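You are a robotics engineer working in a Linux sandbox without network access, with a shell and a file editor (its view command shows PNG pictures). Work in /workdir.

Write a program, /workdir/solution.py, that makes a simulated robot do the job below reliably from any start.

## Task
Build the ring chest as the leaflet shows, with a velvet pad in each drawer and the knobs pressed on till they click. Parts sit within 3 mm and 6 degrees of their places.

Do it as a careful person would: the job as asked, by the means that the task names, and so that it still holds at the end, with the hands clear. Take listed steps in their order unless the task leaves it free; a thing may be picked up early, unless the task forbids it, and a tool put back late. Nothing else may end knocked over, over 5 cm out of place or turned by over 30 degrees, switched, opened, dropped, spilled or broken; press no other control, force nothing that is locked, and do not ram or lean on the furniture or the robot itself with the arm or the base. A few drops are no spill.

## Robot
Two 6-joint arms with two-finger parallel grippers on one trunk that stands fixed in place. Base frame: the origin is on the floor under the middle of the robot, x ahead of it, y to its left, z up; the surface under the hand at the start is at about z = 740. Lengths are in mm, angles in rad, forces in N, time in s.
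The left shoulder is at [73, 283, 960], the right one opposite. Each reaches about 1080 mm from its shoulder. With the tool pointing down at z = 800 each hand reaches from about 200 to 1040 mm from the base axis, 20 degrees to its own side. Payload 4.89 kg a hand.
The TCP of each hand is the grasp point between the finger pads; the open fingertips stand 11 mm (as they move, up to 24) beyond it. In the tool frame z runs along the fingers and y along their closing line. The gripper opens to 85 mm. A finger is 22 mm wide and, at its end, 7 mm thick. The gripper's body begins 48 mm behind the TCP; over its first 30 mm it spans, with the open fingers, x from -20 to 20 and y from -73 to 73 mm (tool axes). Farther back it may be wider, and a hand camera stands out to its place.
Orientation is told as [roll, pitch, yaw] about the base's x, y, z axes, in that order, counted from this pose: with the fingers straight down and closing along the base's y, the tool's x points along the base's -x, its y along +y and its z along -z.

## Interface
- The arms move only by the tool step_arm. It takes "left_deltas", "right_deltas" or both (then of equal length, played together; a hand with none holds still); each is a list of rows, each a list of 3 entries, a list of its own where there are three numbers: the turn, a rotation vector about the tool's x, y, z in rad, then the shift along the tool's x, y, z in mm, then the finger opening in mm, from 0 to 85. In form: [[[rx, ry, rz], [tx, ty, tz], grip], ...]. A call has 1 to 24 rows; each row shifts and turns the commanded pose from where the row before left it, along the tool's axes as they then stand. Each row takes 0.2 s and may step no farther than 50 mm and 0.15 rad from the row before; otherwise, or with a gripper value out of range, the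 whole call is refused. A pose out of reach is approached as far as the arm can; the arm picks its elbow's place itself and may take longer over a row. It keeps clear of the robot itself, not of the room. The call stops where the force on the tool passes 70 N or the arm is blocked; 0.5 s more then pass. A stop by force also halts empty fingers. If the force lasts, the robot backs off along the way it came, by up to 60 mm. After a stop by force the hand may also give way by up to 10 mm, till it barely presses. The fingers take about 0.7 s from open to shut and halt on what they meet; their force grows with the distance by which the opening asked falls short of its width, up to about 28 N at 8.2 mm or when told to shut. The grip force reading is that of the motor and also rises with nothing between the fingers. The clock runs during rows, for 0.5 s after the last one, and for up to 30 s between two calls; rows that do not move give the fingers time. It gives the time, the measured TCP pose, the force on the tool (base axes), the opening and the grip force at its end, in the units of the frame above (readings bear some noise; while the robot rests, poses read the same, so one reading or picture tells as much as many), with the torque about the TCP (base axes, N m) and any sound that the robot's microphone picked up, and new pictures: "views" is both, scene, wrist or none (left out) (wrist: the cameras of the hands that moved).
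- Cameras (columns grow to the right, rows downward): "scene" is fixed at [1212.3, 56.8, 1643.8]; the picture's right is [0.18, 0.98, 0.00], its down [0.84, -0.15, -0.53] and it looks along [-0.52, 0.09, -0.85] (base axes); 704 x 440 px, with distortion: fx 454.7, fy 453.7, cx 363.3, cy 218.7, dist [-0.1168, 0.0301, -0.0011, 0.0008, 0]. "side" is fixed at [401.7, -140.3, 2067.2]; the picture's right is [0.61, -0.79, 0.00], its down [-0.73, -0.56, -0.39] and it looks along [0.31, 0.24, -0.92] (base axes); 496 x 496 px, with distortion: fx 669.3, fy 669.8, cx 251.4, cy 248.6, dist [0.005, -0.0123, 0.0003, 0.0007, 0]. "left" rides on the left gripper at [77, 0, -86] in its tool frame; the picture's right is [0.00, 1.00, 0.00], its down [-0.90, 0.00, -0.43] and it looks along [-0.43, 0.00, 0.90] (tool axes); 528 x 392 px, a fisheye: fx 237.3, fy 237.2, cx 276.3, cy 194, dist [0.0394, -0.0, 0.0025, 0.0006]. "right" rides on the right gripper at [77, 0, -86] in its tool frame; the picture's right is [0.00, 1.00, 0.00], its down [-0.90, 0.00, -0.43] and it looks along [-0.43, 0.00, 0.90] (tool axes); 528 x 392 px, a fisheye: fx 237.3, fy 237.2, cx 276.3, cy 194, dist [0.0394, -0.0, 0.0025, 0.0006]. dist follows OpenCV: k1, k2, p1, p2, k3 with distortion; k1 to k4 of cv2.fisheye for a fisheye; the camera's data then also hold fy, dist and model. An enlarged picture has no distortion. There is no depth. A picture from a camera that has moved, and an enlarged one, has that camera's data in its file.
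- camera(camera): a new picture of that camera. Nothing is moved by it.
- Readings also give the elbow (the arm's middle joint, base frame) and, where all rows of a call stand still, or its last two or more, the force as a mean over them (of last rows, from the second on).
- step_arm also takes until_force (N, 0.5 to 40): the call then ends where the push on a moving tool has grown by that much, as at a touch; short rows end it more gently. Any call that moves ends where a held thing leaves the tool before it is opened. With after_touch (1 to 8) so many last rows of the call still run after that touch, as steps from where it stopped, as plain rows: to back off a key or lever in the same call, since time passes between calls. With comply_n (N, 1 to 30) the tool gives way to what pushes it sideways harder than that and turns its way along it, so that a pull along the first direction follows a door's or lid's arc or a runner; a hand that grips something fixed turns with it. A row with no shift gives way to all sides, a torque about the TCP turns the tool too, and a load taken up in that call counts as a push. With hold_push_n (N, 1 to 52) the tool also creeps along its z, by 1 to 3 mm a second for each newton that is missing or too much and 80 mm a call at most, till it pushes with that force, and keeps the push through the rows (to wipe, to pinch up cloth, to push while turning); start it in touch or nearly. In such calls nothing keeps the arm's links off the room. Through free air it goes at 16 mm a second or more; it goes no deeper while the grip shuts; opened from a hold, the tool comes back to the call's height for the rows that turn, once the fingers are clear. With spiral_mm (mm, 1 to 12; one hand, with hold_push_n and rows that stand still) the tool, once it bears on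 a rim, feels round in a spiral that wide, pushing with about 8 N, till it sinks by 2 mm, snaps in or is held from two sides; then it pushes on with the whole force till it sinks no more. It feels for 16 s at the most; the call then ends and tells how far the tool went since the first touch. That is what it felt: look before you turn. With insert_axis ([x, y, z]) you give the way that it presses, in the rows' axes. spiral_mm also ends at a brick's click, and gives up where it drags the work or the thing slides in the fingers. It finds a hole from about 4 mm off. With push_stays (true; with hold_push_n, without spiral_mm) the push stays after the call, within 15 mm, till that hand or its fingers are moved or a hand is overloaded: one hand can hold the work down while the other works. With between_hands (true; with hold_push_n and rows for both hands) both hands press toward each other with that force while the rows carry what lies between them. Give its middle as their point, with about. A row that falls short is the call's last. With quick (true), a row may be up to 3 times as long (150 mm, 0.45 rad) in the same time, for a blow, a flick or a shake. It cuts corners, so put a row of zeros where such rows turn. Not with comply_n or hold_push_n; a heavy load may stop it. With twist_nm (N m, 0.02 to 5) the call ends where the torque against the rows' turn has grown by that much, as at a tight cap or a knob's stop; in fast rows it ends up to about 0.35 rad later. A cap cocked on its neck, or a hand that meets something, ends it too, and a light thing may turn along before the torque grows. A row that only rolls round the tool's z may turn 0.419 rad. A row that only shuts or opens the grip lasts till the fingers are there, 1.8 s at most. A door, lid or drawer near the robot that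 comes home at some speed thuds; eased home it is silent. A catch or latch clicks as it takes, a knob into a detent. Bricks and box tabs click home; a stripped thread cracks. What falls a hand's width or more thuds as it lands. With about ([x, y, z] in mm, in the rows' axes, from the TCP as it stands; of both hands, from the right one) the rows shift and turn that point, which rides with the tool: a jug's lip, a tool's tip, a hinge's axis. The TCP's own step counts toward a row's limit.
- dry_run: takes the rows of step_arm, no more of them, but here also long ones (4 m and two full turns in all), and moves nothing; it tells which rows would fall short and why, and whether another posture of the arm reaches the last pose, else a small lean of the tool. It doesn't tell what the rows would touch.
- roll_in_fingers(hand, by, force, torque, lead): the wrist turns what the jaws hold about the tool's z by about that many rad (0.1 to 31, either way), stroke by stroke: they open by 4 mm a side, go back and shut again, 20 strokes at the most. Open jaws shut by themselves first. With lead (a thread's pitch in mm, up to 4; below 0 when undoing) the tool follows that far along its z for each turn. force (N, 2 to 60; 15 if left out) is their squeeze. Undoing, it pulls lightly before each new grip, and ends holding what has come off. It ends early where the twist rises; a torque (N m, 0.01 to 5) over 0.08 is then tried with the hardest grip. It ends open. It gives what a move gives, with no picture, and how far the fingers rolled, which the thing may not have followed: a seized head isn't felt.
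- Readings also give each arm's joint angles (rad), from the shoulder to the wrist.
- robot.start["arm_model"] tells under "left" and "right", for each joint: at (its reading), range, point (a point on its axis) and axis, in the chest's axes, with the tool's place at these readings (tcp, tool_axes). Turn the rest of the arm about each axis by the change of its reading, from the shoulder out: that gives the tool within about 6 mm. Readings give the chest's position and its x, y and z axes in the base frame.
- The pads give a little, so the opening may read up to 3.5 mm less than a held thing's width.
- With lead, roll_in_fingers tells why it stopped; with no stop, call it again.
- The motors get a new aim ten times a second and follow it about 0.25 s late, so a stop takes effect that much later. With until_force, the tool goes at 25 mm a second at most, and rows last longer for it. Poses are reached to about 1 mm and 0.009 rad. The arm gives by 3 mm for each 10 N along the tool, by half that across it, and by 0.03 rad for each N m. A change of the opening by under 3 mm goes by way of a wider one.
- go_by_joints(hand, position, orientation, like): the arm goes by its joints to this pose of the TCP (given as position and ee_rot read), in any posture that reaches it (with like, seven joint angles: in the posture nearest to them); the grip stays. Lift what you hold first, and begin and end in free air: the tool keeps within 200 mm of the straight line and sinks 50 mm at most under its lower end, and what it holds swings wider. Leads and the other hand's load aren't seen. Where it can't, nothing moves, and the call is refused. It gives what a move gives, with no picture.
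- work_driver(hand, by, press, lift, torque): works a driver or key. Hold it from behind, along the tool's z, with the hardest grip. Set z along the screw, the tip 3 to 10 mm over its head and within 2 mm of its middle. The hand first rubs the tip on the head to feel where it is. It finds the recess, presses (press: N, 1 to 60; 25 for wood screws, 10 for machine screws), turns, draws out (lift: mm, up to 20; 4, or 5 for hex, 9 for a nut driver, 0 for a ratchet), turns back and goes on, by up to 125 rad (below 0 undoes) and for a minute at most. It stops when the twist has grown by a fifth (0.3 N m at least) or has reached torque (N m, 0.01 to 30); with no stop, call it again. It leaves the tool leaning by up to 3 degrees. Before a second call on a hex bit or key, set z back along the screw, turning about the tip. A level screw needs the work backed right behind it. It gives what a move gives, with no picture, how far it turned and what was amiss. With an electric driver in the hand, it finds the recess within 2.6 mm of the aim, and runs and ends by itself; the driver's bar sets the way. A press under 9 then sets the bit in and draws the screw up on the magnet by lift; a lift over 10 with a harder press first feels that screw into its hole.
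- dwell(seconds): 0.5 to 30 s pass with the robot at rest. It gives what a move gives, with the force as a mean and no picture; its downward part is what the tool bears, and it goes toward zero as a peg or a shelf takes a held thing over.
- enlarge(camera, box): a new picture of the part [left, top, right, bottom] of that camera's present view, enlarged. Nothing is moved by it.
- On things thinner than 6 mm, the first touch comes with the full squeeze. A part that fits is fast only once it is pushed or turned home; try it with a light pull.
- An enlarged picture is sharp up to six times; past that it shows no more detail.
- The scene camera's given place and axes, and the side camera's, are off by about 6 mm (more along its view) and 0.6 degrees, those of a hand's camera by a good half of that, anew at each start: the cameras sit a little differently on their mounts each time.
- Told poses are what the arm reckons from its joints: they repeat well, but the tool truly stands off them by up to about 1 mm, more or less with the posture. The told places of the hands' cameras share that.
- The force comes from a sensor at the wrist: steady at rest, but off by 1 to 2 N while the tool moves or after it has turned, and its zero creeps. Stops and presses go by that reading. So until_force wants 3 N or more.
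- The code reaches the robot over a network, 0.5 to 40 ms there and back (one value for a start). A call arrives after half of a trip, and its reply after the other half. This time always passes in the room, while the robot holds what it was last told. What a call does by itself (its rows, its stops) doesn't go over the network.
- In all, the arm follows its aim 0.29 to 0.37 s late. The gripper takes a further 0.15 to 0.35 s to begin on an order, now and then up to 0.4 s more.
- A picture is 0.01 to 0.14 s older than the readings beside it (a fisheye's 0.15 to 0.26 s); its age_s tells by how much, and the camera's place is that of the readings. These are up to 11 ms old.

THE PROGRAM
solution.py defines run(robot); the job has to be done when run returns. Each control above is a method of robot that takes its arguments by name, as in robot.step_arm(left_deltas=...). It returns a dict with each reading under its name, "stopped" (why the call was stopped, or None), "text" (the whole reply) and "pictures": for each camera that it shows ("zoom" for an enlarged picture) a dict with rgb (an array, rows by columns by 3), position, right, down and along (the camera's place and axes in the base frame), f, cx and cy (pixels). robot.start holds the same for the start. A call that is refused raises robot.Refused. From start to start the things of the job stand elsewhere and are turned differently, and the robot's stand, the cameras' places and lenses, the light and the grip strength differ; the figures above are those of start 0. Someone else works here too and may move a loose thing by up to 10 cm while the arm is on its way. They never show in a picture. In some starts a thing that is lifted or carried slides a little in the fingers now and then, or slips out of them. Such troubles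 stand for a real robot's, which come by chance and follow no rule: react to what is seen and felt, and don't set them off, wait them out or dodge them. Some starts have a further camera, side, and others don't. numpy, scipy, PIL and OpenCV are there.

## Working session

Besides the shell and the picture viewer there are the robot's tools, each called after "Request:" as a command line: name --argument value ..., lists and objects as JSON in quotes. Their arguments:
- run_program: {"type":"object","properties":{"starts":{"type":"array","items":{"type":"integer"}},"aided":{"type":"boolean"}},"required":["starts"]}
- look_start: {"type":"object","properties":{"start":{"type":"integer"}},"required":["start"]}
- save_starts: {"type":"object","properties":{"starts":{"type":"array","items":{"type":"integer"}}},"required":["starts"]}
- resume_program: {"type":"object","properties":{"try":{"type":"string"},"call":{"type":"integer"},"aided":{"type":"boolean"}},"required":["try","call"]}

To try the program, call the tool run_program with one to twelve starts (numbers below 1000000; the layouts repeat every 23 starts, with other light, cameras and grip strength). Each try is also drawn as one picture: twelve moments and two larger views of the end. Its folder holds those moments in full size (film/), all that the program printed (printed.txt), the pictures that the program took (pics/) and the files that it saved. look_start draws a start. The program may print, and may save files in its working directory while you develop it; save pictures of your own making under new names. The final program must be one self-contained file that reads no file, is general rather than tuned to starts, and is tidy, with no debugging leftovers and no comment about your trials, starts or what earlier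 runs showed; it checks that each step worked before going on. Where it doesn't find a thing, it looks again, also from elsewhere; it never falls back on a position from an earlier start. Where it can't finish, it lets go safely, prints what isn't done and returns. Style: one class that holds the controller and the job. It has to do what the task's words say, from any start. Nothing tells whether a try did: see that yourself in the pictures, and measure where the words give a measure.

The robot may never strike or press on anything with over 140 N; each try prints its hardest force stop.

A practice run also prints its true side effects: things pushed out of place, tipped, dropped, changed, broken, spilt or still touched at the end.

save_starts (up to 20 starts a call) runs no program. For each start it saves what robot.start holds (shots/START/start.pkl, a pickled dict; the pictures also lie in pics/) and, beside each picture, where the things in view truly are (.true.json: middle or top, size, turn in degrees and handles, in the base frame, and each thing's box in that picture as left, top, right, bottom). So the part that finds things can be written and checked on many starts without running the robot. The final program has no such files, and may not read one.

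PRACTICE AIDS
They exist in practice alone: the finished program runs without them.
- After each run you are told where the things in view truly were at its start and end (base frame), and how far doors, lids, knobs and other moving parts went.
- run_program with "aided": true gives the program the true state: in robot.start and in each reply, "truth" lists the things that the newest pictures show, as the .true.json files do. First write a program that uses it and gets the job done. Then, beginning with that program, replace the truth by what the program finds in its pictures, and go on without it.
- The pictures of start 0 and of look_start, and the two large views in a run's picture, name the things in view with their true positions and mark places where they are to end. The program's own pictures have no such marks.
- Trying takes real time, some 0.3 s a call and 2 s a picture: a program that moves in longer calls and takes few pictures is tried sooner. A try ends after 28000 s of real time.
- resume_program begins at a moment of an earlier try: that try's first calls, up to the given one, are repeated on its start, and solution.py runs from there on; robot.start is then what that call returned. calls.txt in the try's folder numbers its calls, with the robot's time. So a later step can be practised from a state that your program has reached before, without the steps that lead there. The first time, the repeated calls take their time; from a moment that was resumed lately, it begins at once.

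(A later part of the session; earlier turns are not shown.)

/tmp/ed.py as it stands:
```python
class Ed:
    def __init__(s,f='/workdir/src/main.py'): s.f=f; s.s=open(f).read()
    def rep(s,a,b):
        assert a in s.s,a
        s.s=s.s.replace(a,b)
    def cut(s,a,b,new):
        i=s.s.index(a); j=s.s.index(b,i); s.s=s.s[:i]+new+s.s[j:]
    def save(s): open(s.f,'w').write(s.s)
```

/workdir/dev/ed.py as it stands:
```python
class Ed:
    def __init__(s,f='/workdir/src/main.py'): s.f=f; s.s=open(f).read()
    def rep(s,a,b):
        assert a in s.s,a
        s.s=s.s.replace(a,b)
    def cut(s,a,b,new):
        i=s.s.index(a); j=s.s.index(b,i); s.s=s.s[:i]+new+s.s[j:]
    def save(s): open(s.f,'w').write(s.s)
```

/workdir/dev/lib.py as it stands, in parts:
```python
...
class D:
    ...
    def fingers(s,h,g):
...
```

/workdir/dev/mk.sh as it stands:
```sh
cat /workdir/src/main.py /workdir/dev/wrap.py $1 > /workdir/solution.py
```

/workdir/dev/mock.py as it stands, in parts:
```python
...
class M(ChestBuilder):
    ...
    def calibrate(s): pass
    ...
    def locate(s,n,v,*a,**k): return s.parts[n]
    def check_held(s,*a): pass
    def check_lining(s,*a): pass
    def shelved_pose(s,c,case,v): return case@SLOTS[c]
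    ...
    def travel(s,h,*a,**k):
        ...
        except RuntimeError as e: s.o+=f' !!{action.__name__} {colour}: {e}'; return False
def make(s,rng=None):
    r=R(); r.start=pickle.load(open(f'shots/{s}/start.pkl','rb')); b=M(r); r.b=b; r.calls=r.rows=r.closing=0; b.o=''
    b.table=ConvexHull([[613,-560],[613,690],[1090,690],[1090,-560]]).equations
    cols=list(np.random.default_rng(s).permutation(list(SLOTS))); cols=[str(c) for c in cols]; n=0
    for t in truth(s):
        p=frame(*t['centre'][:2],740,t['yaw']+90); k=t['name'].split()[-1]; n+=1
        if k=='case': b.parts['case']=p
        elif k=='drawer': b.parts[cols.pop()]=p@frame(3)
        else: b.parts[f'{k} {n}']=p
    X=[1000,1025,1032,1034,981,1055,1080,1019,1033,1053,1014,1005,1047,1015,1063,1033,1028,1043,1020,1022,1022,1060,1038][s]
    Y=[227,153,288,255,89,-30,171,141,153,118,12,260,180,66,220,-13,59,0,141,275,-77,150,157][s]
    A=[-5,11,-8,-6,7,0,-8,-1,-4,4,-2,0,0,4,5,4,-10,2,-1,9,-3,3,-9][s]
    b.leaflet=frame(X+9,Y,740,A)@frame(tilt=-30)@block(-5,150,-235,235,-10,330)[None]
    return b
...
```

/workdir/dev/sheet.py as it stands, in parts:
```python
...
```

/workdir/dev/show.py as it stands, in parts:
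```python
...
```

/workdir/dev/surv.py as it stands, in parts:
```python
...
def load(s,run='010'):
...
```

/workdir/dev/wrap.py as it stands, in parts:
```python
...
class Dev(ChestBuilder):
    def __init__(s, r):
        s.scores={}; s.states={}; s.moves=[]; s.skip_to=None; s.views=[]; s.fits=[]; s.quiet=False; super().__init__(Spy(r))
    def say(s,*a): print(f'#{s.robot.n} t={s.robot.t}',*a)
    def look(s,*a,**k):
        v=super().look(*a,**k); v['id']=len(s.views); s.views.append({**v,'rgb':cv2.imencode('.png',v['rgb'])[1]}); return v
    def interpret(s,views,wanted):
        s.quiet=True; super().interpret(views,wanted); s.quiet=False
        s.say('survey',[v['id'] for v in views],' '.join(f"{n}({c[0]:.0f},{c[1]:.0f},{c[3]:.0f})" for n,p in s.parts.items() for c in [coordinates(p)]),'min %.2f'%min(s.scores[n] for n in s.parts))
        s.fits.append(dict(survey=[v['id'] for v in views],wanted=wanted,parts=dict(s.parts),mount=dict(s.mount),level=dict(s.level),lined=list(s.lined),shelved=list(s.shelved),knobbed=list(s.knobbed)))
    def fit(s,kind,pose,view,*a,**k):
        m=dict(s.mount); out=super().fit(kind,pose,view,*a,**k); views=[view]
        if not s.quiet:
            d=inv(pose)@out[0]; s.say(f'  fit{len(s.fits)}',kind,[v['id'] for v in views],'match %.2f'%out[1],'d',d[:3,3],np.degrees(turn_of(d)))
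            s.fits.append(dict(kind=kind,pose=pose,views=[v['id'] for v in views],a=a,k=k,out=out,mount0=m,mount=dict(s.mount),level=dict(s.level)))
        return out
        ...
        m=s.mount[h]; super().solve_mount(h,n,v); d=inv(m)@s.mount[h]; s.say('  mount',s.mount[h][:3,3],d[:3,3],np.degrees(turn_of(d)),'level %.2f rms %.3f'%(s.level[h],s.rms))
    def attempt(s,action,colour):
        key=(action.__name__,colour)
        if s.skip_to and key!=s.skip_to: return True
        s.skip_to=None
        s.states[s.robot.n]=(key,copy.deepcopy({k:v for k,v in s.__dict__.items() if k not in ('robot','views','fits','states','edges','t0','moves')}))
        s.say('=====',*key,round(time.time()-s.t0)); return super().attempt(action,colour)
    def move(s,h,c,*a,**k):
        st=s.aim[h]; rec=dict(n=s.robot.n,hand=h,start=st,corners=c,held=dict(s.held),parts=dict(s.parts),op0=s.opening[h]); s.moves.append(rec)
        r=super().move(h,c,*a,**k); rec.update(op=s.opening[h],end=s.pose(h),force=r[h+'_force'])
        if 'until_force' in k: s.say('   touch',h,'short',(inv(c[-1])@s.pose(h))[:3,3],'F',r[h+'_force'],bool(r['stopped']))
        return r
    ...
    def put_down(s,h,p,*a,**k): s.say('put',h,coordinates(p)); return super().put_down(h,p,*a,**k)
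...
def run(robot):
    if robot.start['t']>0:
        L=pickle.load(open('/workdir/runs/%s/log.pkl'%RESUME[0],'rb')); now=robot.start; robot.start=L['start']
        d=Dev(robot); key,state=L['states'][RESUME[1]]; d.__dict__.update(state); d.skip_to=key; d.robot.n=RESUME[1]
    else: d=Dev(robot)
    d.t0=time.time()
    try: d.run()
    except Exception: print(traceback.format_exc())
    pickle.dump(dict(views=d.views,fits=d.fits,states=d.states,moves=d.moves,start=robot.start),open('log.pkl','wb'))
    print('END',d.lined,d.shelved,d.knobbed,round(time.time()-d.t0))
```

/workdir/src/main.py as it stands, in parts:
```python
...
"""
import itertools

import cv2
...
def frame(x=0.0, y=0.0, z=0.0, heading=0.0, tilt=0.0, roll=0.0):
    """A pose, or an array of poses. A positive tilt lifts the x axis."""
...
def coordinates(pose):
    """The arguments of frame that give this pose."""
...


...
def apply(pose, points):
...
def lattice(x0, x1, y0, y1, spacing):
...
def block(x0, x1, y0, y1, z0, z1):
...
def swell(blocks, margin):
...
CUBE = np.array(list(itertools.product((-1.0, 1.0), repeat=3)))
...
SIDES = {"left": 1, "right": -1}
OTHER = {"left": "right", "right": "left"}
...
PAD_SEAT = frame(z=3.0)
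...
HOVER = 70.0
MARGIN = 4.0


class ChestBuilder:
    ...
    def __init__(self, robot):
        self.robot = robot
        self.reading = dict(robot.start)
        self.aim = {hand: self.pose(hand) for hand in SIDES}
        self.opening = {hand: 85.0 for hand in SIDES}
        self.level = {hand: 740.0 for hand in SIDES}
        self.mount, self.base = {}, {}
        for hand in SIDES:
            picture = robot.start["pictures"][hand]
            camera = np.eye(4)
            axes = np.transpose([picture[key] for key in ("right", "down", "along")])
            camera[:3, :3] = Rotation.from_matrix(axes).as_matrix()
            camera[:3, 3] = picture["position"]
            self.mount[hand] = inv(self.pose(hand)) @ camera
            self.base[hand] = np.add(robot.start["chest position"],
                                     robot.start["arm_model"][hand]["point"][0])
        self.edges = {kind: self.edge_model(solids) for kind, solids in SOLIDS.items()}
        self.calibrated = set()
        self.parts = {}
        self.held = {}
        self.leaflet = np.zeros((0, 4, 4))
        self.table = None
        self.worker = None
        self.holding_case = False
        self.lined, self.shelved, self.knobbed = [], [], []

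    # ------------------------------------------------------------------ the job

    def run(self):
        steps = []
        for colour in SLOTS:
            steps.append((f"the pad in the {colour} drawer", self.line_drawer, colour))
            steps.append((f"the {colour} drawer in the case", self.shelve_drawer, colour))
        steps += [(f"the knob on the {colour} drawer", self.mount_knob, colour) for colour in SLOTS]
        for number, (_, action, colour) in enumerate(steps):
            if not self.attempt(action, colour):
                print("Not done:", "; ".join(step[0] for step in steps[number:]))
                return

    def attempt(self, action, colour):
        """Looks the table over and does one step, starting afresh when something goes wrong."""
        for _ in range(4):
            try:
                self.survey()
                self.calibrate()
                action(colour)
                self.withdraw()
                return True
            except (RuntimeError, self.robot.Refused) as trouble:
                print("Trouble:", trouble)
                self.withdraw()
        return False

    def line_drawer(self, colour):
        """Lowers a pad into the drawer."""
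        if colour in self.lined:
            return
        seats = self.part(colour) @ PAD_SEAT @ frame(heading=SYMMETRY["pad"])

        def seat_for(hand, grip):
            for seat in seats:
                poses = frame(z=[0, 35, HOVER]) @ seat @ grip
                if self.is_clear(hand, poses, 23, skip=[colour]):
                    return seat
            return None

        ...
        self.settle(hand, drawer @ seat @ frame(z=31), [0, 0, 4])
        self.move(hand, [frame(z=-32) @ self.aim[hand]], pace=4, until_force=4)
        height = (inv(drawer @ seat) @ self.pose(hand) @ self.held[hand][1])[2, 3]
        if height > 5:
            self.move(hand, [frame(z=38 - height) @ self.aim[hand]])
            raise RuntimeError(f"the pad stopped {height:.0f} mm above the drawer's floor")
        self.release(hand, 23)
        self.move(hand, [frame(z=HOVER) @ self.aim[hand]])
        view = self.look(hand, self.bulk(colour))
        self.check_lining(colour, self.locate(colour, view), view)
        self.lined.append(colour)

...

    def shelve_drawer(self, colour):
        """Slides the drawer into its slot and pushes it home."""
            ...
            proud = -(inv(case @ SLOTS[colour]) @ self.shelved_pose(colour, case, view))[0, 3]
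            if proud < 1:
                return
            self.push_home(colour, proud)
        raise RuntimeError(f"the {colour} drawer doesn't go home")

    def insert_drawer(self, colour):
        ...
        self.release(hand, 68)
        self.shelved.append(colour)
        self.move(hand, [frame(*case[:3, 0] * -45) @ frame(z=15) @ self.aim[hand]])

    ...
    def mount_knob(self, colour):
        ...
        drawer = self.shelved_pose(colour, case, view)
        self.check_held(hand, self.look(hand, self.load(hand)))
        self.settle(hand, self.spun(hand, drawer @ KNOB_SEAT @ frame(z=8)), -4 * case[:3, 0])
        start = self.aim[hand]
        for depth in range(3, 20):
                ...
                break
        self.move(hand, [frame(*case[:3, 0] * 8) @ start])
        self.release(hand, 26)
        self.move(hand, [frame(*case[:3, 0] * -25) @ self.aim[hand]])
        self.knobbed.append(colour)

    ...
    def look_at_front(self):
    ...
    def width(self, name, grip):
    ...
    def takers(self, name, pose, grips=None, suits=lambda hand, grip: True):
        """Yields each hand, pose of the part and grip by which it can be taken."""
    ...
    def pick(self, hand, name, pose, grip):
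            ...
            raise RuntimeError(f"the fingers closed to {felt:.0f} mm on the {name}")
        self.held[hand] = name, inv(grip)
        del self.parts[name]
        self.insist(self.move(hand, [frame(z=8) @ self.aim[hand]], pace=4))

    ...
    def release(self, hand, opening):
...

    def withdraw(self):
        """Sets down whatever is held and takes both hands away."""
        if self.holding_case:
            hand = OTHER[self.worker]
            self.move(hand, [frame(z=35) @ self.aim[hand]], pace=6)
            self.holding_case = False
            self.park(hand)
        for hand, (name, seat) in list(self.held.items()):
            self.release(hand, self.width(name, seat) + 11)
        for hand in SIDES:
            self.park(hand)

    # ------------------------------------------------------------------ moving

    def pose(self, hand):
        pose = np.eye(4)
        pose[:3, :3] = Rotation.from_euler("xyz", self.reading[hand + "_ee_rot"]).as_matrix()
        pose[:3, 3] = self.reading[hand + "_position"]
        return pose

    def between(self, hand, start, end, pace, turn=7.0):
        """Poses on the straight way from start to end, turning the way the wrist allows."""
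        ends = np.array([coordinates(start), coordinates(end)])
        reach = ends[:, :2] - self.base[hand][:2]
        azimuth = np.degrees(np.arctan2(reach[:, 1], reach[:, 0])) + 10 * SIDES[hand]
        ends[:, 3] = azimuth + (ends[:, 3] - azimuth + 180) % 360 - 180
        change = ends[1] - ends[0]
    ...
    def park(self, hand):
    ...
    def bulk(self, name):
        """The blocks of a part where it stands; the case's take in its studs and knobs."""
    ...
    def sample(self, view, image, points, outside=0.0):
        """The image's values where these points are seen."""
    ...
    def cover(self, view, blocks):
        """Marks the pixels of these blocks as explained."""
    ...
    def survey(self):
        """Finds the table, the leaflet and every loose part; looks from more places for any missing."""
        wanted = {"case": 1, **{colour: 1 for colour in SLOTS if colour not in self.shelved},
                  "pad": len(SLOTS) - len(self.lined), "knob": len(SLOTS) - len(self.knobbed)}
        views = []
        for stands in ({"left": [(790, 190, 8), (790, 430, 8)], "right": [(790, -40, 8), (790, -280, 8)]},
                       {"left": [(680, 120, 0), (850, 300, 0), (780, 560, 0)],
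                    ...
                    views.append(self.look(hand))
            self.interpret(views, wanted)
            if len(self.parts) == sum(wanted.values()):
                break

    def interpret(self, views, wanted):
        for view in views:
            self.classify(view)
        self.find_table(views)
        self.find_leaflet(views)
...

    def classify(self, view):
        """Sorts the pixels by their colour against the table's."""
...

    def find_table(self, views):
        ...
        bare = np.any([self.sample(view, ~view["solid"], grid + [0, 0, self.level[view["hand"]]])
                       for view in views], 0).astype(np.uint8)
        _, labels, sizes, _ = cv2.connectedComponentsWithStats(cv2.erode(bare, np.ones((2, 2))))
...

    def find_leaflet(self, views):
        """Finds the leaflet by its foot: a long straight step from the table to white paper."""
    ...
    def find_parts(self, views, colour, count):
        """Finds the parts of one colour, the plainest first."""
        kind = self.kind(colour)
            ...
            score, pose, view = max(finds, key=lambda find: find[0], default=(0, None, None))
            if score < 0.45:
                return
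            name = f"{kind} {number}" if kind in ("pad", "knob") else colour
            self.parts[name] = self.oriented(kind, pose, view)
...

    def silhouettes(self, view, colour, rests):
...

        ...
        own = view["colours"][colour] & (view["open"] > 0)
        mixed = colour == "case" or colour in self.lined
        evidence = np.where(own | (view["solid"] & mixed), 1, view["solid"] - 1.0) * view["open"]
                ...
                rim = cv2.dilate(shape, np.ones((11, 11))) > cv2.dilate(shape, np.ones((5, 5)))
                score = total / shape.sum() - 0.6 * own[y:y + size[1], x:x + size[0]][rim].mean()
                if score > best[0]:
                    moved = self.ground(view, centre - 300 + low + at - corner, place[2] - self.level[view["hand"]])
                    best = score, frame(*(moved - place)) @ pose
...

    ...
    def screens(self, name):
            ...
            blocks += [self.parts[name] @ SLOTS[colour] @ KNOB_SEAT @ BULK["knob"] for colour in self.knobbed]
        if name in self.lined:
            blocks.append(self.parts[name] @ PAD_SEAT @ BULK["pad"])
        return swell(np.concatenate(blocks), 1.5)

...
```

View /workdir/v/a.png

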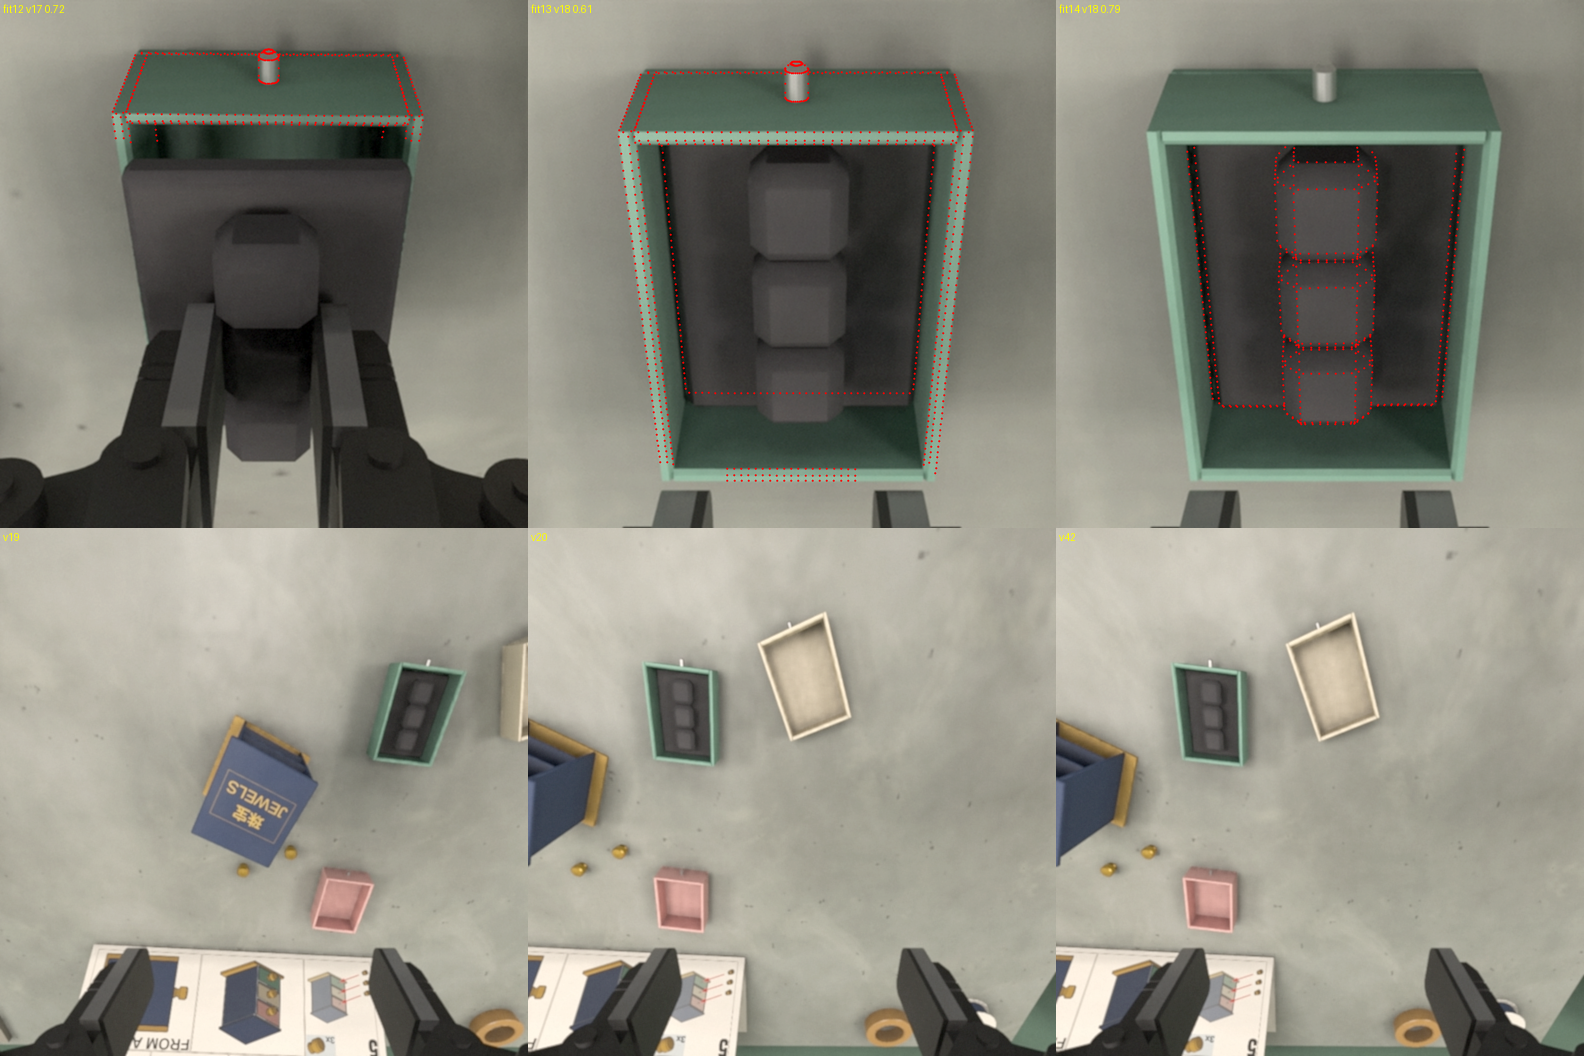

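```bash
cd /workdir && cat > /tmp/e.py <<'E'
import sys; sys.path.insert(0,'dev')
from ed import Ed
e=Ed()
e.cut('''    def run(self):''','''    def line_drawer(''','''    def run(self):
        troubles = 0
        while self.steps_left() and troubles < PATIENCE:
            try:
                self.survey()
                self.calibrate()
                self.take_step()
            except (RuntimeError, self.robot.Refused) as trouble:
                print("Trouble:", trouble)
                troubles += 1
            self.withdraw()
        for what, _, _ in self.steps_left():
            print("Not done:", what)

    def steps_left(self):
        """The leaflet's steps that are still to do, in its order."""
        steps = []
        for colour in SLOTS:
            if colour not in self.lined:
                steps.append((f"the pad in the {colour} drawer", self.line_drawer, colour))
            if colour not in self.closed:
                steps.append((f"the {colour} drawer in the case", self.shelve_drawer, colour))
        return steps + [(f"the knob on the {colour} drawer", self.mount_knob, colour)
                        for colour in SLOTS if colour not in self.knobbed]

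    def take_step(self):
        _, action, colour = self.steps_left()[0]
        action(colour)

''')
e.rep("MARGIN = 4.0","MARGIN = 4.0\nPATIENCE = 5")
e.rep('''        if colour in self.lined:
            return
        seats =''','''        if colour in self.filled:
            self.check_lining(colour)
            return
        seats =''')
e.cut('''        view = self.look(hand, self.bulk(colour))
        self.check_lining(''','''    def shelve_drawer(''','''        self.filled.add(colour)
        self.check_lining(colour, hand)

    def check_lining(self, colour, hand=None):
        """Looks whether the pad lies flat on the drawer's floor."""
        if hand is None:
            hand, pose, grip = next(self.takers(colour, self.parts[colour]))
            self.travel(hand, pose @ grip @ frame(z=HOVER), 85)
        view = self.look(hand, self.bulk(colour))
        drawer = self.locate(colour, view)
        seat = drawer @ PAD_SEAT
        walls = drawer @ np.array([block(-39, -36.5, -29, 29, 0, 30), block(36.5, 39, -29, 29, 0, 30),
                                   block(-39, 39, -29, -26.5, 0, 30), block(-39, 39, 26.5, 29, 0, 30)])
        if self.fit("pad", seat, view, [0.01, 0.01, 0.01, 0.5, 0.5, 0.4], 1.5, walls, seat)[1] < 0.5:
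            raise RuntimeError(f"the pad doesn't lie flat in the {colour} drawer")
        self.lined.add(colour)

''')
e.rep('''            if proud < 1:
                return
''','''            if proud < 1:
                self.closed.add(colour)
                return
''')
e.rep("self.shelved.append(","self.shelved.add(")
e.rep("self.knobbed.append(","self.knobbed.add(")
e.rep("        self.lined, self.shelved, self.knobbed = [], [], []\n","        self.filled, self.lined, self.shelved, self.closed, self.knobbed = (set() for _ in range(5))\n        self.origin = {}\n")
e.rep('''        self.held[hand] = name, inv(grip)
''','''        self.held[hand], self.origin[hand] = (name, inv(grip)), pose
''')
e.cut('''    def withdraw(self):''','''    # ------------------------------------------------------------------ moving''','''    def withdraw(self):
        """Sets down whatever is held and takes both hands away."""
        if self.holding_case:
            hand = OTHER[self.worker]
            self.move(hand, [frame(z=35) @ self.aim[hand]], pace=6)
            self.holding_case = False
        for hand in sorted(SIDES, key=lambda hand: (hand in self.held, hand == self.worker)):
            try:
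                if hand in self.held:
                    self.put_down(hand, self.origin[hand])
                self.park(hand)
            except (RuntimeError, self.robot.Refused) as trouble:
                print("Trouble:", trouble)
                self.escape(hand)

    def escape(self, hand):
        """Lowers a load till it rests, lets it go, and draws the hand back along its fingers."""
        if hand in self.held:
            fall = apply(self.load(hand), CUBE)[..., 2].min() - self.level[hand]
            with contextlib.suppress(RuntimeError):
                self.move(hand, [frame(z=-fall - 2) @ self.aim[hand]], pace=4, until_force=4)
                self.release(hand, self.width(*self.held[hand]) + 11)
        back = self.aim[hand] @ frame(z=50)
        self.move(hand, [back, frame(z=max(930 - back[2, 3], 0)) @ back], pace=5, until_force=10)

''')
e.rep("import itertools\n","import contextlib\nimport itertools\n")
# survey
e.cut('''        wanted = {"case": 1,''','''        views = []
        for stands''','')
e.rep('''            self.interpret(views, wanted)
            if len(self.parts) == sum(wanted.values()):
                break
''','''            if self.interpret(views):
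                break
''')
e.cut('''    def interpret(self, views, wanted):''','''    def classify(''','''    def interpret(self, views):
        """Finds the parts in these views, and tells whether all are there."""
        for view in views:
            self.classify(view)
        self.find_table(views)
        self.find_leaflet(views)
        self.parts = {}
        self.filled = set(self.shelved)
        missing = self.find_parts(views, "case", 1)
        for colour in SLOTS:
            if colour not in self.shelved:
                missing += self.find_parts(views, colour, 1)
        self.lined &= self.filled
        missing += self.find_parts(views, "pad", len(SLOTS) - len(self.filled))
        missing += self.find_parts(views, "knob", len(SLOTS) - len(self.knobbed))
        return not missing

''')
e.rep('''                       for view in views], 0).astype(np.uint8)''','''                       for view in views[:4]], 0).astype(np.uint8)''')
e.rep('''        """Finds the parts of one colour, the plainest first."""''','''        """Finds the parts of one colour, the plainest first. Gives how many are missing."""''')
e.rep('''            if score < 0.45:
                return
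''','''            if score < 0.45:
                return count - number
''')
e.rep('''            for view in views:
                self.cover(view, swell(self.bulk(name), 8 if kind == "knob" else 4))
''','''            if kind == "drawer":
                floor = apply(self.parts[name], lattice(-25, 26, -10, 11, 5) + [0, 0, 20])
                if self.sample(view, view["colours"]["pad"], floor).mean() > 0.5:
                    self.filled.add(colour)
            for view in views:
                self.cover(view, swell(self.bulk(name), 8 if kind == "knob" else 4))
        return 0
''')
e.rep('''mixed = colour == "case" or colour in self.lined''','''mixed = colour == "case" or colour in SLOTS''')
e.rep('''                if score > best[0]:
                    moved''','''                window = own[y:y + size[1], x:x + size[0]]
                score = total / shape.sum() - 0.6 * window[rim].mean()
                score *= min(window[shape > 0].mean() / 0.3, 1)
                if score > best[0]:
                    moved''')
e.rep('''                score = total / shape.sum() - 0.6 * own[y:y + size[1], x:x + size[0]][rim].mean()
''','')
e.rep("if name in self.lined:\n            blocks.append","if name in self.filled:\n            blocks.append")
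e.save()
w=Ed('dev/wrap.py')
w.cut("    def interpret(","    def fit(","""    def interpret(s,views):
        s.quiet=True; ok=super().interpret(views); s.quiet=False
        s.say('survey',[v['id'] for v in views][::len(views)-1],' '.join(f"{n.replace(' ','')}({c[0]:.0f},{c[1]:.0f},{c[3]:.0f})" for n,p in s.parts.items() for c in [coordinates(p)]),'min %.2f'%min(s.scores[n] for n in s.parts),s.filled-s.shelved or '')
        s.fits.append(dict(survey=[v['id'] for v in views],parts=dict(s.parts),mount=dict(s.mount),level=dict(s.level),filled=set(s.filled),shelved=set(s.shelved),knobbed=set(s.knobbed)))
        return ok
""")
w.cut("    def attempt(","    def move(","""    def take_step(s):
        s.states[s.robot.n]=copy.deepcopy({k:v for k,v in s.__dict__.items() if k not in ('robot','views','fits','states','edges','t0','moves')})
        s.say('=====',s.steps_left()[0][0],round(time.time()-s.t0)); super().take_step()
    def survey(s):
        if s.skip: s.skip=False
        else: super().survey()
""")
w.rep("s.skip_to=None;","s.skip=False;")
w.rep("key,state=L['states'][RESUME[1]]; d.__dict__.update(state); d.skip_to=key;","d.__dict__.update(L['states'][RESUME[1]]); d.skip=True;")
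w.rep("print('END',d.lined,d.shelved,d.knobbed","print('END',len(d.lined),len(d.closed),len(d.knobbed)")
w.save()
m=Ed('dev/mock.py')
m.rep("def check_lining(s,*a): pass","def check_lining(s,c,*a): s.lined.add(c)")
m.cut("    def attempt(","def make","""    def run(s):
        try:
            while s.steps_left(): s.take_step(); s.withdraw()
        except RuntimeError as e: s.o+=f' !!{s.steps_left()[0][0]}: {e}'
    def escape(s,h): s.o+=' !!ESC'
""")
m.save()
E
python3 /tmp/e.py && sh dev/mk.sh && python3 dev/mock.py 8 && cat dev/surv.py
```

```text
8 3s 158c 1526r  pL^120 gL pL^30 cL pL^30 pL kL kL kL
import sys,pickle,time; sys.path[:0]=['src','dev']
from main import *
from col import truth
np.set_printoptions(precision=1,suppress=True,linewidth=160)
class R:
    Refused=ValueError
def load(s,run='010'):
    r=R(); r.start=pickle.load(open(f'shots/{s}/start.pkl','rb')); b=ChestBuilder(r); b.scores={}
    views=[]
    for p in pickle.load(open(f'runs/{run}_start{s}/log.pkl','rb')):
        b.reading.update(p['state']); h=p['cam']; pose=b.pose(h)
        views.append(dict(p,hand=h,pose=pose,screens=swell(pose@b.gripper(85)[:-1],1.5)))
    return b,views
if __name__=='__main__':
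  for s,run in [(s,'010') for s in (7,*range(12,23))]+[(s,'009') for s in range(12)]:
    b,views=load(s,run); t=time.time()
    b.interpret(views,dict(case=1,green=1,cream=1,pink=1,pad=3,knob=3)); o=f'{s} {time.time()-t:.1f}s n={len(b.parts)} '
    T=truth(s)
    for n,p in b.parts.items():
        c=coordinates(p); t=min((t for t in T if b.kind(n) in t['name'].split()[-1]),key=lambda t:norm(c[:2]-t['centre'][:2]))
        e=c[:2]-t['centre'][:2]; a=(c[3]-t['yaw']-90+180)%360-180
        if b.kind(n)=='pad': a=(a+90)%180-90
        o+=f"{n[0]}:{b.scores[n]:.2f},{norm(e):.0f}"+(f",{a:.0f} " if n[0]!='k' else ' ')
    L=b.leaflet[0]; print(o, apply(L,np.array([[-1,0,-1.]]))[0], round(np.degrees(np.arctan2(L[1,0],L[0,0]))))
```

```bash
cd /workdir && python3 - <<'E'
import sys; sys.path.insert(0,'dev')
from ed import Ed
e=Ed()
e.rep('''        self.knobbed.add(colour)
''','''        self.knobbed.add(colour)
        self.look_at_front()
''')
e.rep('''        self.move(hand, [frame(*case[:3, 0] * 8) @ start])
''','''        self.look(hand, self.load(hand))
        self.move(hand, [frame(*case[:3, 0] * 8) @ start])
''')
e.save()
s=Ed('dev/surv.py'); s.rep(",dict(case=1,green=1,cream=1,pink=1,pad=3,knob=3)",""); s.save()
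E
sh dev/mk.sh; python3 dev/surv.py | cut -c1-190
```

```text
7 3.5s n=10 c:0.91,4,-0 g:0.78,5,1 c:0.80,6,-1 p:1.00,4,1 p:0.90,1,1 p:0.86,3,-0 p:0.81,3,-0 k:0.96,9 k:0.89,1 k:0.72,4  [1019.1  138.   733.8] -1
12 3.1s n=10 c:0.85,4,-1 g:0.96,5,0 c:0.84,6,1 p:0.98,5,2 p:0.95,2,-0 p:0.90,2,0 p:0.88,3,-0 k:0.99,2 k:0.93,2 k:0.90,4  [1046.7  182.   733.8] 0
13 3.1s n=10 c:0.86,4,-0 g:0.97,2,-0 c:0.84,2,-0 p:0.98,2,-0 p:0.92,2,0 p:0.91,3,0 p:0.86,8,1 k:0.96,1 k:0.96,2 k:0.94,3  [1015.3   61.   733.8] 4
14 3.0s n=10 c:0.79,4,0 g:0.77,6,-0 c:0.85,7,-0 p:0.99,7,0 p:0.93,5,-0 p:0.93,3,1 p:0.92,5,-0 k:0.98,4 k:0.97,5 k:0.94,5  [1062.9  226.8  733.8] 5
15 3.3s n=10 c:0.92,4,-0 g:0.97,7,-0 c:0.82,4,-1 p:0.96,2,1 p:0.92,9,-1 p:0.91,8,-0 p:0.87,9,-0 k:0.97,4 k:0.96,4 k:0.93,6  [1032.9  -19.   733.8] 4
16 3.3s n=10 c:0.87,1,0 g:0.80,10,0 c:0.76,1,0 p:0.97,2,2 p:0.97,7,-1 p:0.93,1,0 p:0.89,8,-1 k:0.97,3 k:0.95,7 k:0.92,7  [1027.3   65.3  733.8] -10
17 3.1s n=10 c:0.88,6,1 g:0.92,4,-1 c:0.79,6,0 p:0.99,4,1 p:0.91,7,0 p:0.89,8,0 p:0.87,4,-0 k:0.99,6 k:0.95,2 k:0.90,2  [1043.3   19.5  733.8] 1
18 3.3s n=10 c:0.88,3,0 g:0.85,1,0 c:0.75,3,-0 p:0.97,4,-0 p:0.97,4,-1 p:0.89,3,-1 p:0.88,3,-0 k:0.92,2 k:0.92,3 k:0.89,9  [1019.1  138.   733.8] -1
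19 2.9s n=10 c:0.88,2,-2 g:0.98,5,0 c:0.88,5,-0 p:0.97,2,1 p:0.92,3,0 p:0.79,5,-0 p:0.77,5,-0 k:0.92,3 k:0.90,2 k:0.90,3  [1022.2  267.   733.8] 9
20 3.1s n=10 c:0.94,2,1 g:0.76,5,-0 c:0.85,4,0 p:0.91,5,0 p:1.00,3,0 p:0.97,3,-1 p:0.93,5,0 k:0.99,1 k:0.99,2 k:0.99,3  [1022.6  -84.6  733.8] -4
21 3.1s n=10 c:0.89,5,1 g:0.96,4,-1 c:0.78,2,-1 p:0.92,3,-0 p:0.98,4,-0 p:0.96,4,-0 p:0.93,3,-0 k:0.93,11 k:0.90,4 k:0.89,3  [1059.6  154.4  733.8] 3
22 3.2s n=10 c:0.87,3,-0 g:0.88,9,1 c:0.91,7,-0 p:0.99,5,1 p:0.98,0,-0 p:0.89,3,0 p:0.87,4,-1 k:0.90,4 k:0.89,7 k:0.85,7  [1037.3  153.8  733.8] -9
0 3.2s n=10 c:0.94,5,0 g:1.00,6,1 c:0.86,9,-0 p:1.00,10,4 p:0.90,6,-0 p:0.87,4,0 p:0.87,6,0 k:0.95,6 k:0.91,4 k:0.91,6  [1001.9  235.9  733.8] -6
1 3.4s n=10 c:0.92,4,-1 g:0.92,6,-1 c:0.90,5,1 p:1.00,3,-1 p:0.98,4,-0 p:0.94,2,-0 p:0.92,3,-1 k:0.98,3 k:0.97,4 k:0.95,5  [1026.4  148.5  733.8] 11
2 3.6s n=10 c:0.76,0,-1 g:0.99,5,0 c:0.94,5,-0 p:1.00,4,3 p:0.93,3,0 p:0.92,1,0 p:0.91,1,1 k:0.98,1 k:0.96,1 k:0.92,0  [1031.3  280.8  733.8] -8
3 3.0s n=10 c:0.87,4,0 g:0.93,8,-0 c:0.93,7,0 p:1.00,8,0 p:0.96,2,0 p:0.91,4,0 p:0.89,5,0 k:0.95,1 k:0.85,5 k:0.85,5  [1034.6  259.6  733.8] -6
4 3.2s n=10 c:0.85,2,-0 g:0.97,10,-1 c:0.94,9,-1 p:0.99,6,1 p:0.94,2,-0 p:0.93,6,0 p:0.93,3,-1 k:0.97,3 k:0.89,3 k:0.87,0  [976.6  91.2 733.8] 6
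5 3.4s n=10 c:0.91,4,-1 g:0.94,11,-1 c:0.87,6,-1 p:1.00,4,-3 p:0.90,4,-1 p:0.86,6,-1 p:0.80,5,-0 k:0.90,4 k:0.85,6 k:0.77,2  [1055.7  -34.   733.8] 0
6 4.7s n=10 c:0.89,5,1 g:0.95,9,0 c:0.93,7,0 p:1.00,5,-2 p:0.86,3,1 p:0.83,2,1 p:0.77,4,1 k:0.90,1 k:0.90,5 k:0.82,6  [1091.8  172.3  733.8] -8
7 3.7s n=10 c:0.89,2,-0 g:0.87,5,1 c:0.97,5,-0 p:1.00,3,-0 p:0.89,4,-0 p:0.84,3,0 p:0.82,1,1 k:0.90,2 k:0.88,3 k:0.67,10  [1007.2  147.2  733.8] -1
8 3.3s n=10 c:0.86,3,0 g:0.95,7,1 c:0.95,9,-1 p:1.00,5,-1 p:0.98,2,0 p:0.92,2,0 p:0.90,3,-0 k:0.88,4 k:0.85,2 k:0.80,3  [1033.   149.3  733.8] -4
9 3.5s n=10 c:0.90,3,0 g:0.89,2,0 c:0.96,3,-0 p:1.00,5,2 p:0.96,5,-0 p:0.93,5,0 p:0.88,5,0 k:0.95,6 k:0.91,4 k:0.74,4  [1053.4  117.8  733.8] 4
10 3.1s n=10 c:0.87,3,0 g:0.93,1,-0 c:0.85,3,-1 p:1.00,4,-0 p:0.95,4,-1 p:0.93,1,-0 p:0.84,1,-0 k:1.00,1 k:0.97,4 k:0.89,3  [1014.1   13.1  733.8] -2
11 3.6s n=10 c:0.91,4,-0 g:0.96,3,-0 c:0.93,0,-1 p:1.00,1,-1 p:0.91,3,0 p:0.87,6,-0 p:0.86,8,-0 k:0.96,4 k:0.91,4 k:0.90,3  [1004.7  254.   733.8] 0
```

Request:
run_program --starts '[8]'

```text
start 8: the program ran to its end; ended at 643 s after 283 calls; force stops 0; side effects: none; picture: runs/016_start8/film.png
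truly, at the start (base frame, mm): ring chest case middle [790.0, 179.0, 796.0], turned -117.0 degrees; ring drawer middle [728.0, 328.0, 755.0], turned -96.0 degrees; velvet ring pad middle [702.0, -166.0, 751.0], turned -12.0 degrees; ring drawer middle [701.0, 441.0, 755.0], turned -70.0 degrees; velvet ring pad middle [850.0, -167.0, 751.0], turned -95.0 degrees; ring drawer middle [941.0, 288.0, 755.0], turned -98.0 degrees; velvet ring pad middle [887.0, 32.0, 751.0], turned -76.0 degrees; brass drawer knob middle [878.0, 221.0, 748.0], turned 27.0 degrees; brass drawer knob middle [632.0, -45.0, 748.0], turned 92.0 degrees; brass drawer knob middle [903.0, 163.0, 748.0], turned 83.0 degrees
truly, at the end (base frame, mm): ring chest case middle [793.0, 178.0, 796.0], turned -117.0 degrees; ring drawer middle [787.0, 181.0, 761.0], turned -117.0 degrees; velvet ring pad middle [706.0, 441.0, 754.0], turned -69.0 degrees; ring drawer middle [703.0, 440.0, 755.0], turned -70.0 degrees; velvet ring pad middle [850.0, -167.0, 751.0], turned -95.0 degrees; ring drawer middle [941.0, 288.0, 755.0], turned -98.0 degrees; velvet ring pad middle [789.0, 179.0, 760.0], turned -116.0 degrees; brass drawer knob middle [878.0, 221.0, 748.0], turned 27.0 degrees; brass drawer knob middle [632.0, -45.0, 748.0], turned 92.0 degrees; brass drawer knob middle [903.0, 163.0, 748.0], turned 83.0 degrees
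ase [54] match 0.11 d [-0.27  0.05 -0.  ] [-0. -0. -0.]
Trouble: the case isn't where it was seen
#218 t=492.6 put left [705.05 442.27 740.9   20.56   0.    -0.  ]
#220 t=500.0    touch left short [0.21 0.09 0.65] F [0.5, 0.7, 0.8] False
#232 t=520.8 survey [55, 58] case(794,178,-27) cream(705,441,21) pink(943,288,-7) pad0(852,-168,-5) knob0(902,161,0) knob1(634,-48,0) knob2(879,221,-1) min 0.80 {'cream'}
#232 t=520.8 ===== the cream drawer in the case 553
#234 t=526.3   fit45 case [59] match 0.99 d [0.05 0.6  0.02] [-0.07 -0.12  0.22]
#234 t=526.3 pick left cream [680.11 431.25 765.46  20.66  25.     0.  ]
#237 t=532.3   fit46 drawer [60] match 0.81 d [ 0.06  1.4  -0.06] [-0.   -0.    0.02]
#239 t=535.8    touch left short [ 0.34 -0.08 -0.01] F [-0.7, 0.1, -0.4] False
    width 58.1
#244 t=551.1    touch right short [ 2.3  -0.23  3.81] F [1.2, 0.1, 0.8] True
    hold [-1.3, -0.1, 11.5]
#246 t=553.1   fit47 drawer [61] match 0.75 d [-0.47  0.32 -0.2 ] [-0.17  0.04  0.14]
#246 t=553.1   fit48 case [61] match 0.11 d [0.37 0.07 0.  ] [-0.  0. -0.]
Trouble: the case isn't where it was seen
#248 t=561.0 put left [705.03 442.14 740.46  20.69  -0.     0.  ]
#250 t=568.3    touch left short [ 0.63 -0.53  0.87] F [0.2, 0.5, 2.0] False
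#262 t=589.1 survey [62, 65] case(794,178,-27) cream(706,441,21) pink(943,287,-7) pad0(852,-168,-5) knob0(901,162,1) knob1(634,-47,0) knob2(879,222,-1) min 0.72 {'cream'}
#262 t=589.1 ===== the cream drawer in the case 612
#264 t=594.9   fit50 case [66] match 0.95 d [-0.3   0.54  0.31] [-0.08 -0.12  0.25]
#264 t=594.9 pick left cream [680.73 431.15 765.46  20.58  25.    -0.  ]
#267 t=601.0   fit51 drawer [67] match 0.81 d [-0.12  1.32  0.16] [-0.   -0.    0.17]
#269 t=604.6    touch left short [ 0.19 -0.4  -0.29] F [0.6, 0.3, 0.5] False
    width 58.1
#274 t=619.9    touch right short [ 1.13 -0.27  4.02] F [0.5, 0.5, 1.4] True
    hold [-1.6, -0.6, 11.3]
#276 t=622.0   fit52 drawer [68] match 0.76 d [-0.69  0.4  -2.17] [0.21 2.62 0.2 ]
#276 t=622.0   fit53 case [68] match 0.16 d [0.04 0.13 0.  ] [-0.    0.   -0.01]
Trouble: the case isn't where it was seen
#278 t=629.8 put left [705.53 441.87 740.68  20.75   0.    -0.  ]
#280 t=637.1    touch left short [1.3  0.18 0.43] F [1.0, -0.2, 1.3] False
Not done: the cream drawer in the case
Not done: the pad in the pink drawer
Not done: the pink drawer in the case
Not done: the knob on the green drawer
Not done: the knob on the cream drawer
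Not done: the knob on the pink drawer
END 2 1 0 660
```

```bash
cd /workdir && sed -n 24,52p runs/016_start8/printed.txt | cut -c1-170 | grep -v survey; grep -n "case \[" runs/016_start8/printed.txt | cut -c1-100; python3 dev/rep.py '016*' 19 20 48 v61
```

```text
      miss [ 0.34  0.19 -0.48] [ 0.17 -0.43 -0.11]
#53 t=117.1   settled 5 [-0.31 -0.22  0.48] [-0.21  0.41  0.11]
#54 t=118.2    touch left short [ 7.12 -0.07 33.41] F [0.0, 0.2, 0.8] True
Trouble: the pad stopped 31 mm above the drawer's floor
#55 t=119.5 put left [888.01  32.88 740.79  13.86   0.    -0.  ]
#58 t=131.5    touch left short [-0.45 -0.17  6.88] F [0.4, 0.1, 0.1] True
#70 t=155.8 ===== the pad in the green drawer 165
#70 t=155.8 pick left pad 2 [887.82  30.96 774.57  14.47  12.    -0.  ]
#73 t=167.7   fit14 pad [22] match 0.84 d [1.78 1.55 0.43] [-0.  -0.  -0.2]
#75 t=171.3    touch left short [-0.41  0.67 -0.47] F [0.0, -0.6, -0.6] False
    width 18.2
#80 t=183.4   fit15 pad [23] match 0.82 d [-0.23  0.26  0.25] [ 0.   -0.11  0.14]
#80 t=183.4   fit16 drawer [23] match 0.80 d [-0.76  1.1  -0.14] [-0.    0.    0.02]
      miss [0.44 0.12 0.55] [ 0.1  -0.2  -0.16]
      miss [-0.68 -0.06 -0.18] [-0.1   0.32  0.37]
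      miss [0.37 0.13 0.24] [ 0.1  -0.09 -0.16]
      miss [ 0.17 -0.23 -0.16] [-0.01 -0.08 -0.07]
      miss [-0.23  0.27 -0.26] [-0.01 -0.08 -0.07]
#85 t=196.5   settled 5 [ 0.25 -0.25  0.26] [0.   0.08 0.07]
#86 t=199.3    touch left short [ 0.23 -0.17  0.49] F [-0.4, -0.1, 1.0] False
#89 t=202.8   fit17 drawer [24] match 0.82 d [ 0.31 -0.3  -0.12] [-0.   -0.   -0.13]
#89 t=202.8   fit18 pad [24] match 0.75 d [-0.03  0.36  0.51] [-0.21  0.09  0.23]
#99 t=221.1 ===== the green drawer in the case 232
#101 t=227.3   fit20 case [29] match 0.93 d [-0.16  0.74  0.36] [-0.1  -0.13  0.03]
#101 t=227.3 pick left green [707.2  329.31 765.44  -2.98  25.     0.  ]
#104 t=232.8   fit21 drawer [30] match 0.90 d [-0.48  0.62  0.36] [-0.   -0.    0.01]
#106 t=236.3    touch left short [ 0.18 -0.63 -0.51] F [-0.7, 0.1, -1.1] False
49:#101 t=227.3   fit20 case [29] match 0.93 d [-0.16  0.74  0.36] [-0.1  -0.13  0.03]
57:#113 t=252.1   fit23 case [31] match 0.81 d [-0.91  0.01 -0.01] [-0. -0. -0.]
66:#126 t=281.2   fit24 case [32] match 0.99 d [ 1.99 -0.18 -0.49] [-0.01 -0.18  0.05]
70:#131 t=291.0   fit26 case [33] match 0.90 d [ 1.64  0.12 -0.02] [-0.05  0.15 -0.24]
92:#174 t=388.3   fit35 case [45] match 0.97 d [-0.3  0.1  0.2] [-0.13 -0.09 -0.01]
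100:#186 t=415.7   fit38 case [47] match 0.09 d [-0.29  0.23 -0.  ] [-0.   -0.   -0.01]
106:#204 t=458.0   fit40 case [52] match 0.99 d [-0.09  0.49  0.04] [-0.07 -0.11  0.13]
114:#216 t=484.7   fit43 case [54] match 0.11 d [-0.27  0.05 -0.  ] [-0. -0. -0.]
120:#234 t=526.3   fit45 case [59] match 0.99 d [0.05 0.6  0.02] [-0.07 -0.12  0.22]
128:#246 t=553.1   fit48 case [61] match 0.11 d [0.37 0.07 0.  ] [-0.  0. -0.]
134:#264 t=594.9   fit50 case [66] match 0.95 d [-0.3   0.54  0.31] [-0.08 -0.12  0.25]
142:#276 t=622.0   fit53 case [68] match 0.16 d [0.04 0.13 0.  ] [-0.    0.   -0.01]Traceback (most recent call last):
  File "/workdir/dev/rep.py", line 23, in <module>
    f=F[int(a)]; b.mount=dict(f['mount']); b.level=dict(f['level']); out=f['out']
                                                                         ~^^^^^^^
KeyError: 'out'
```

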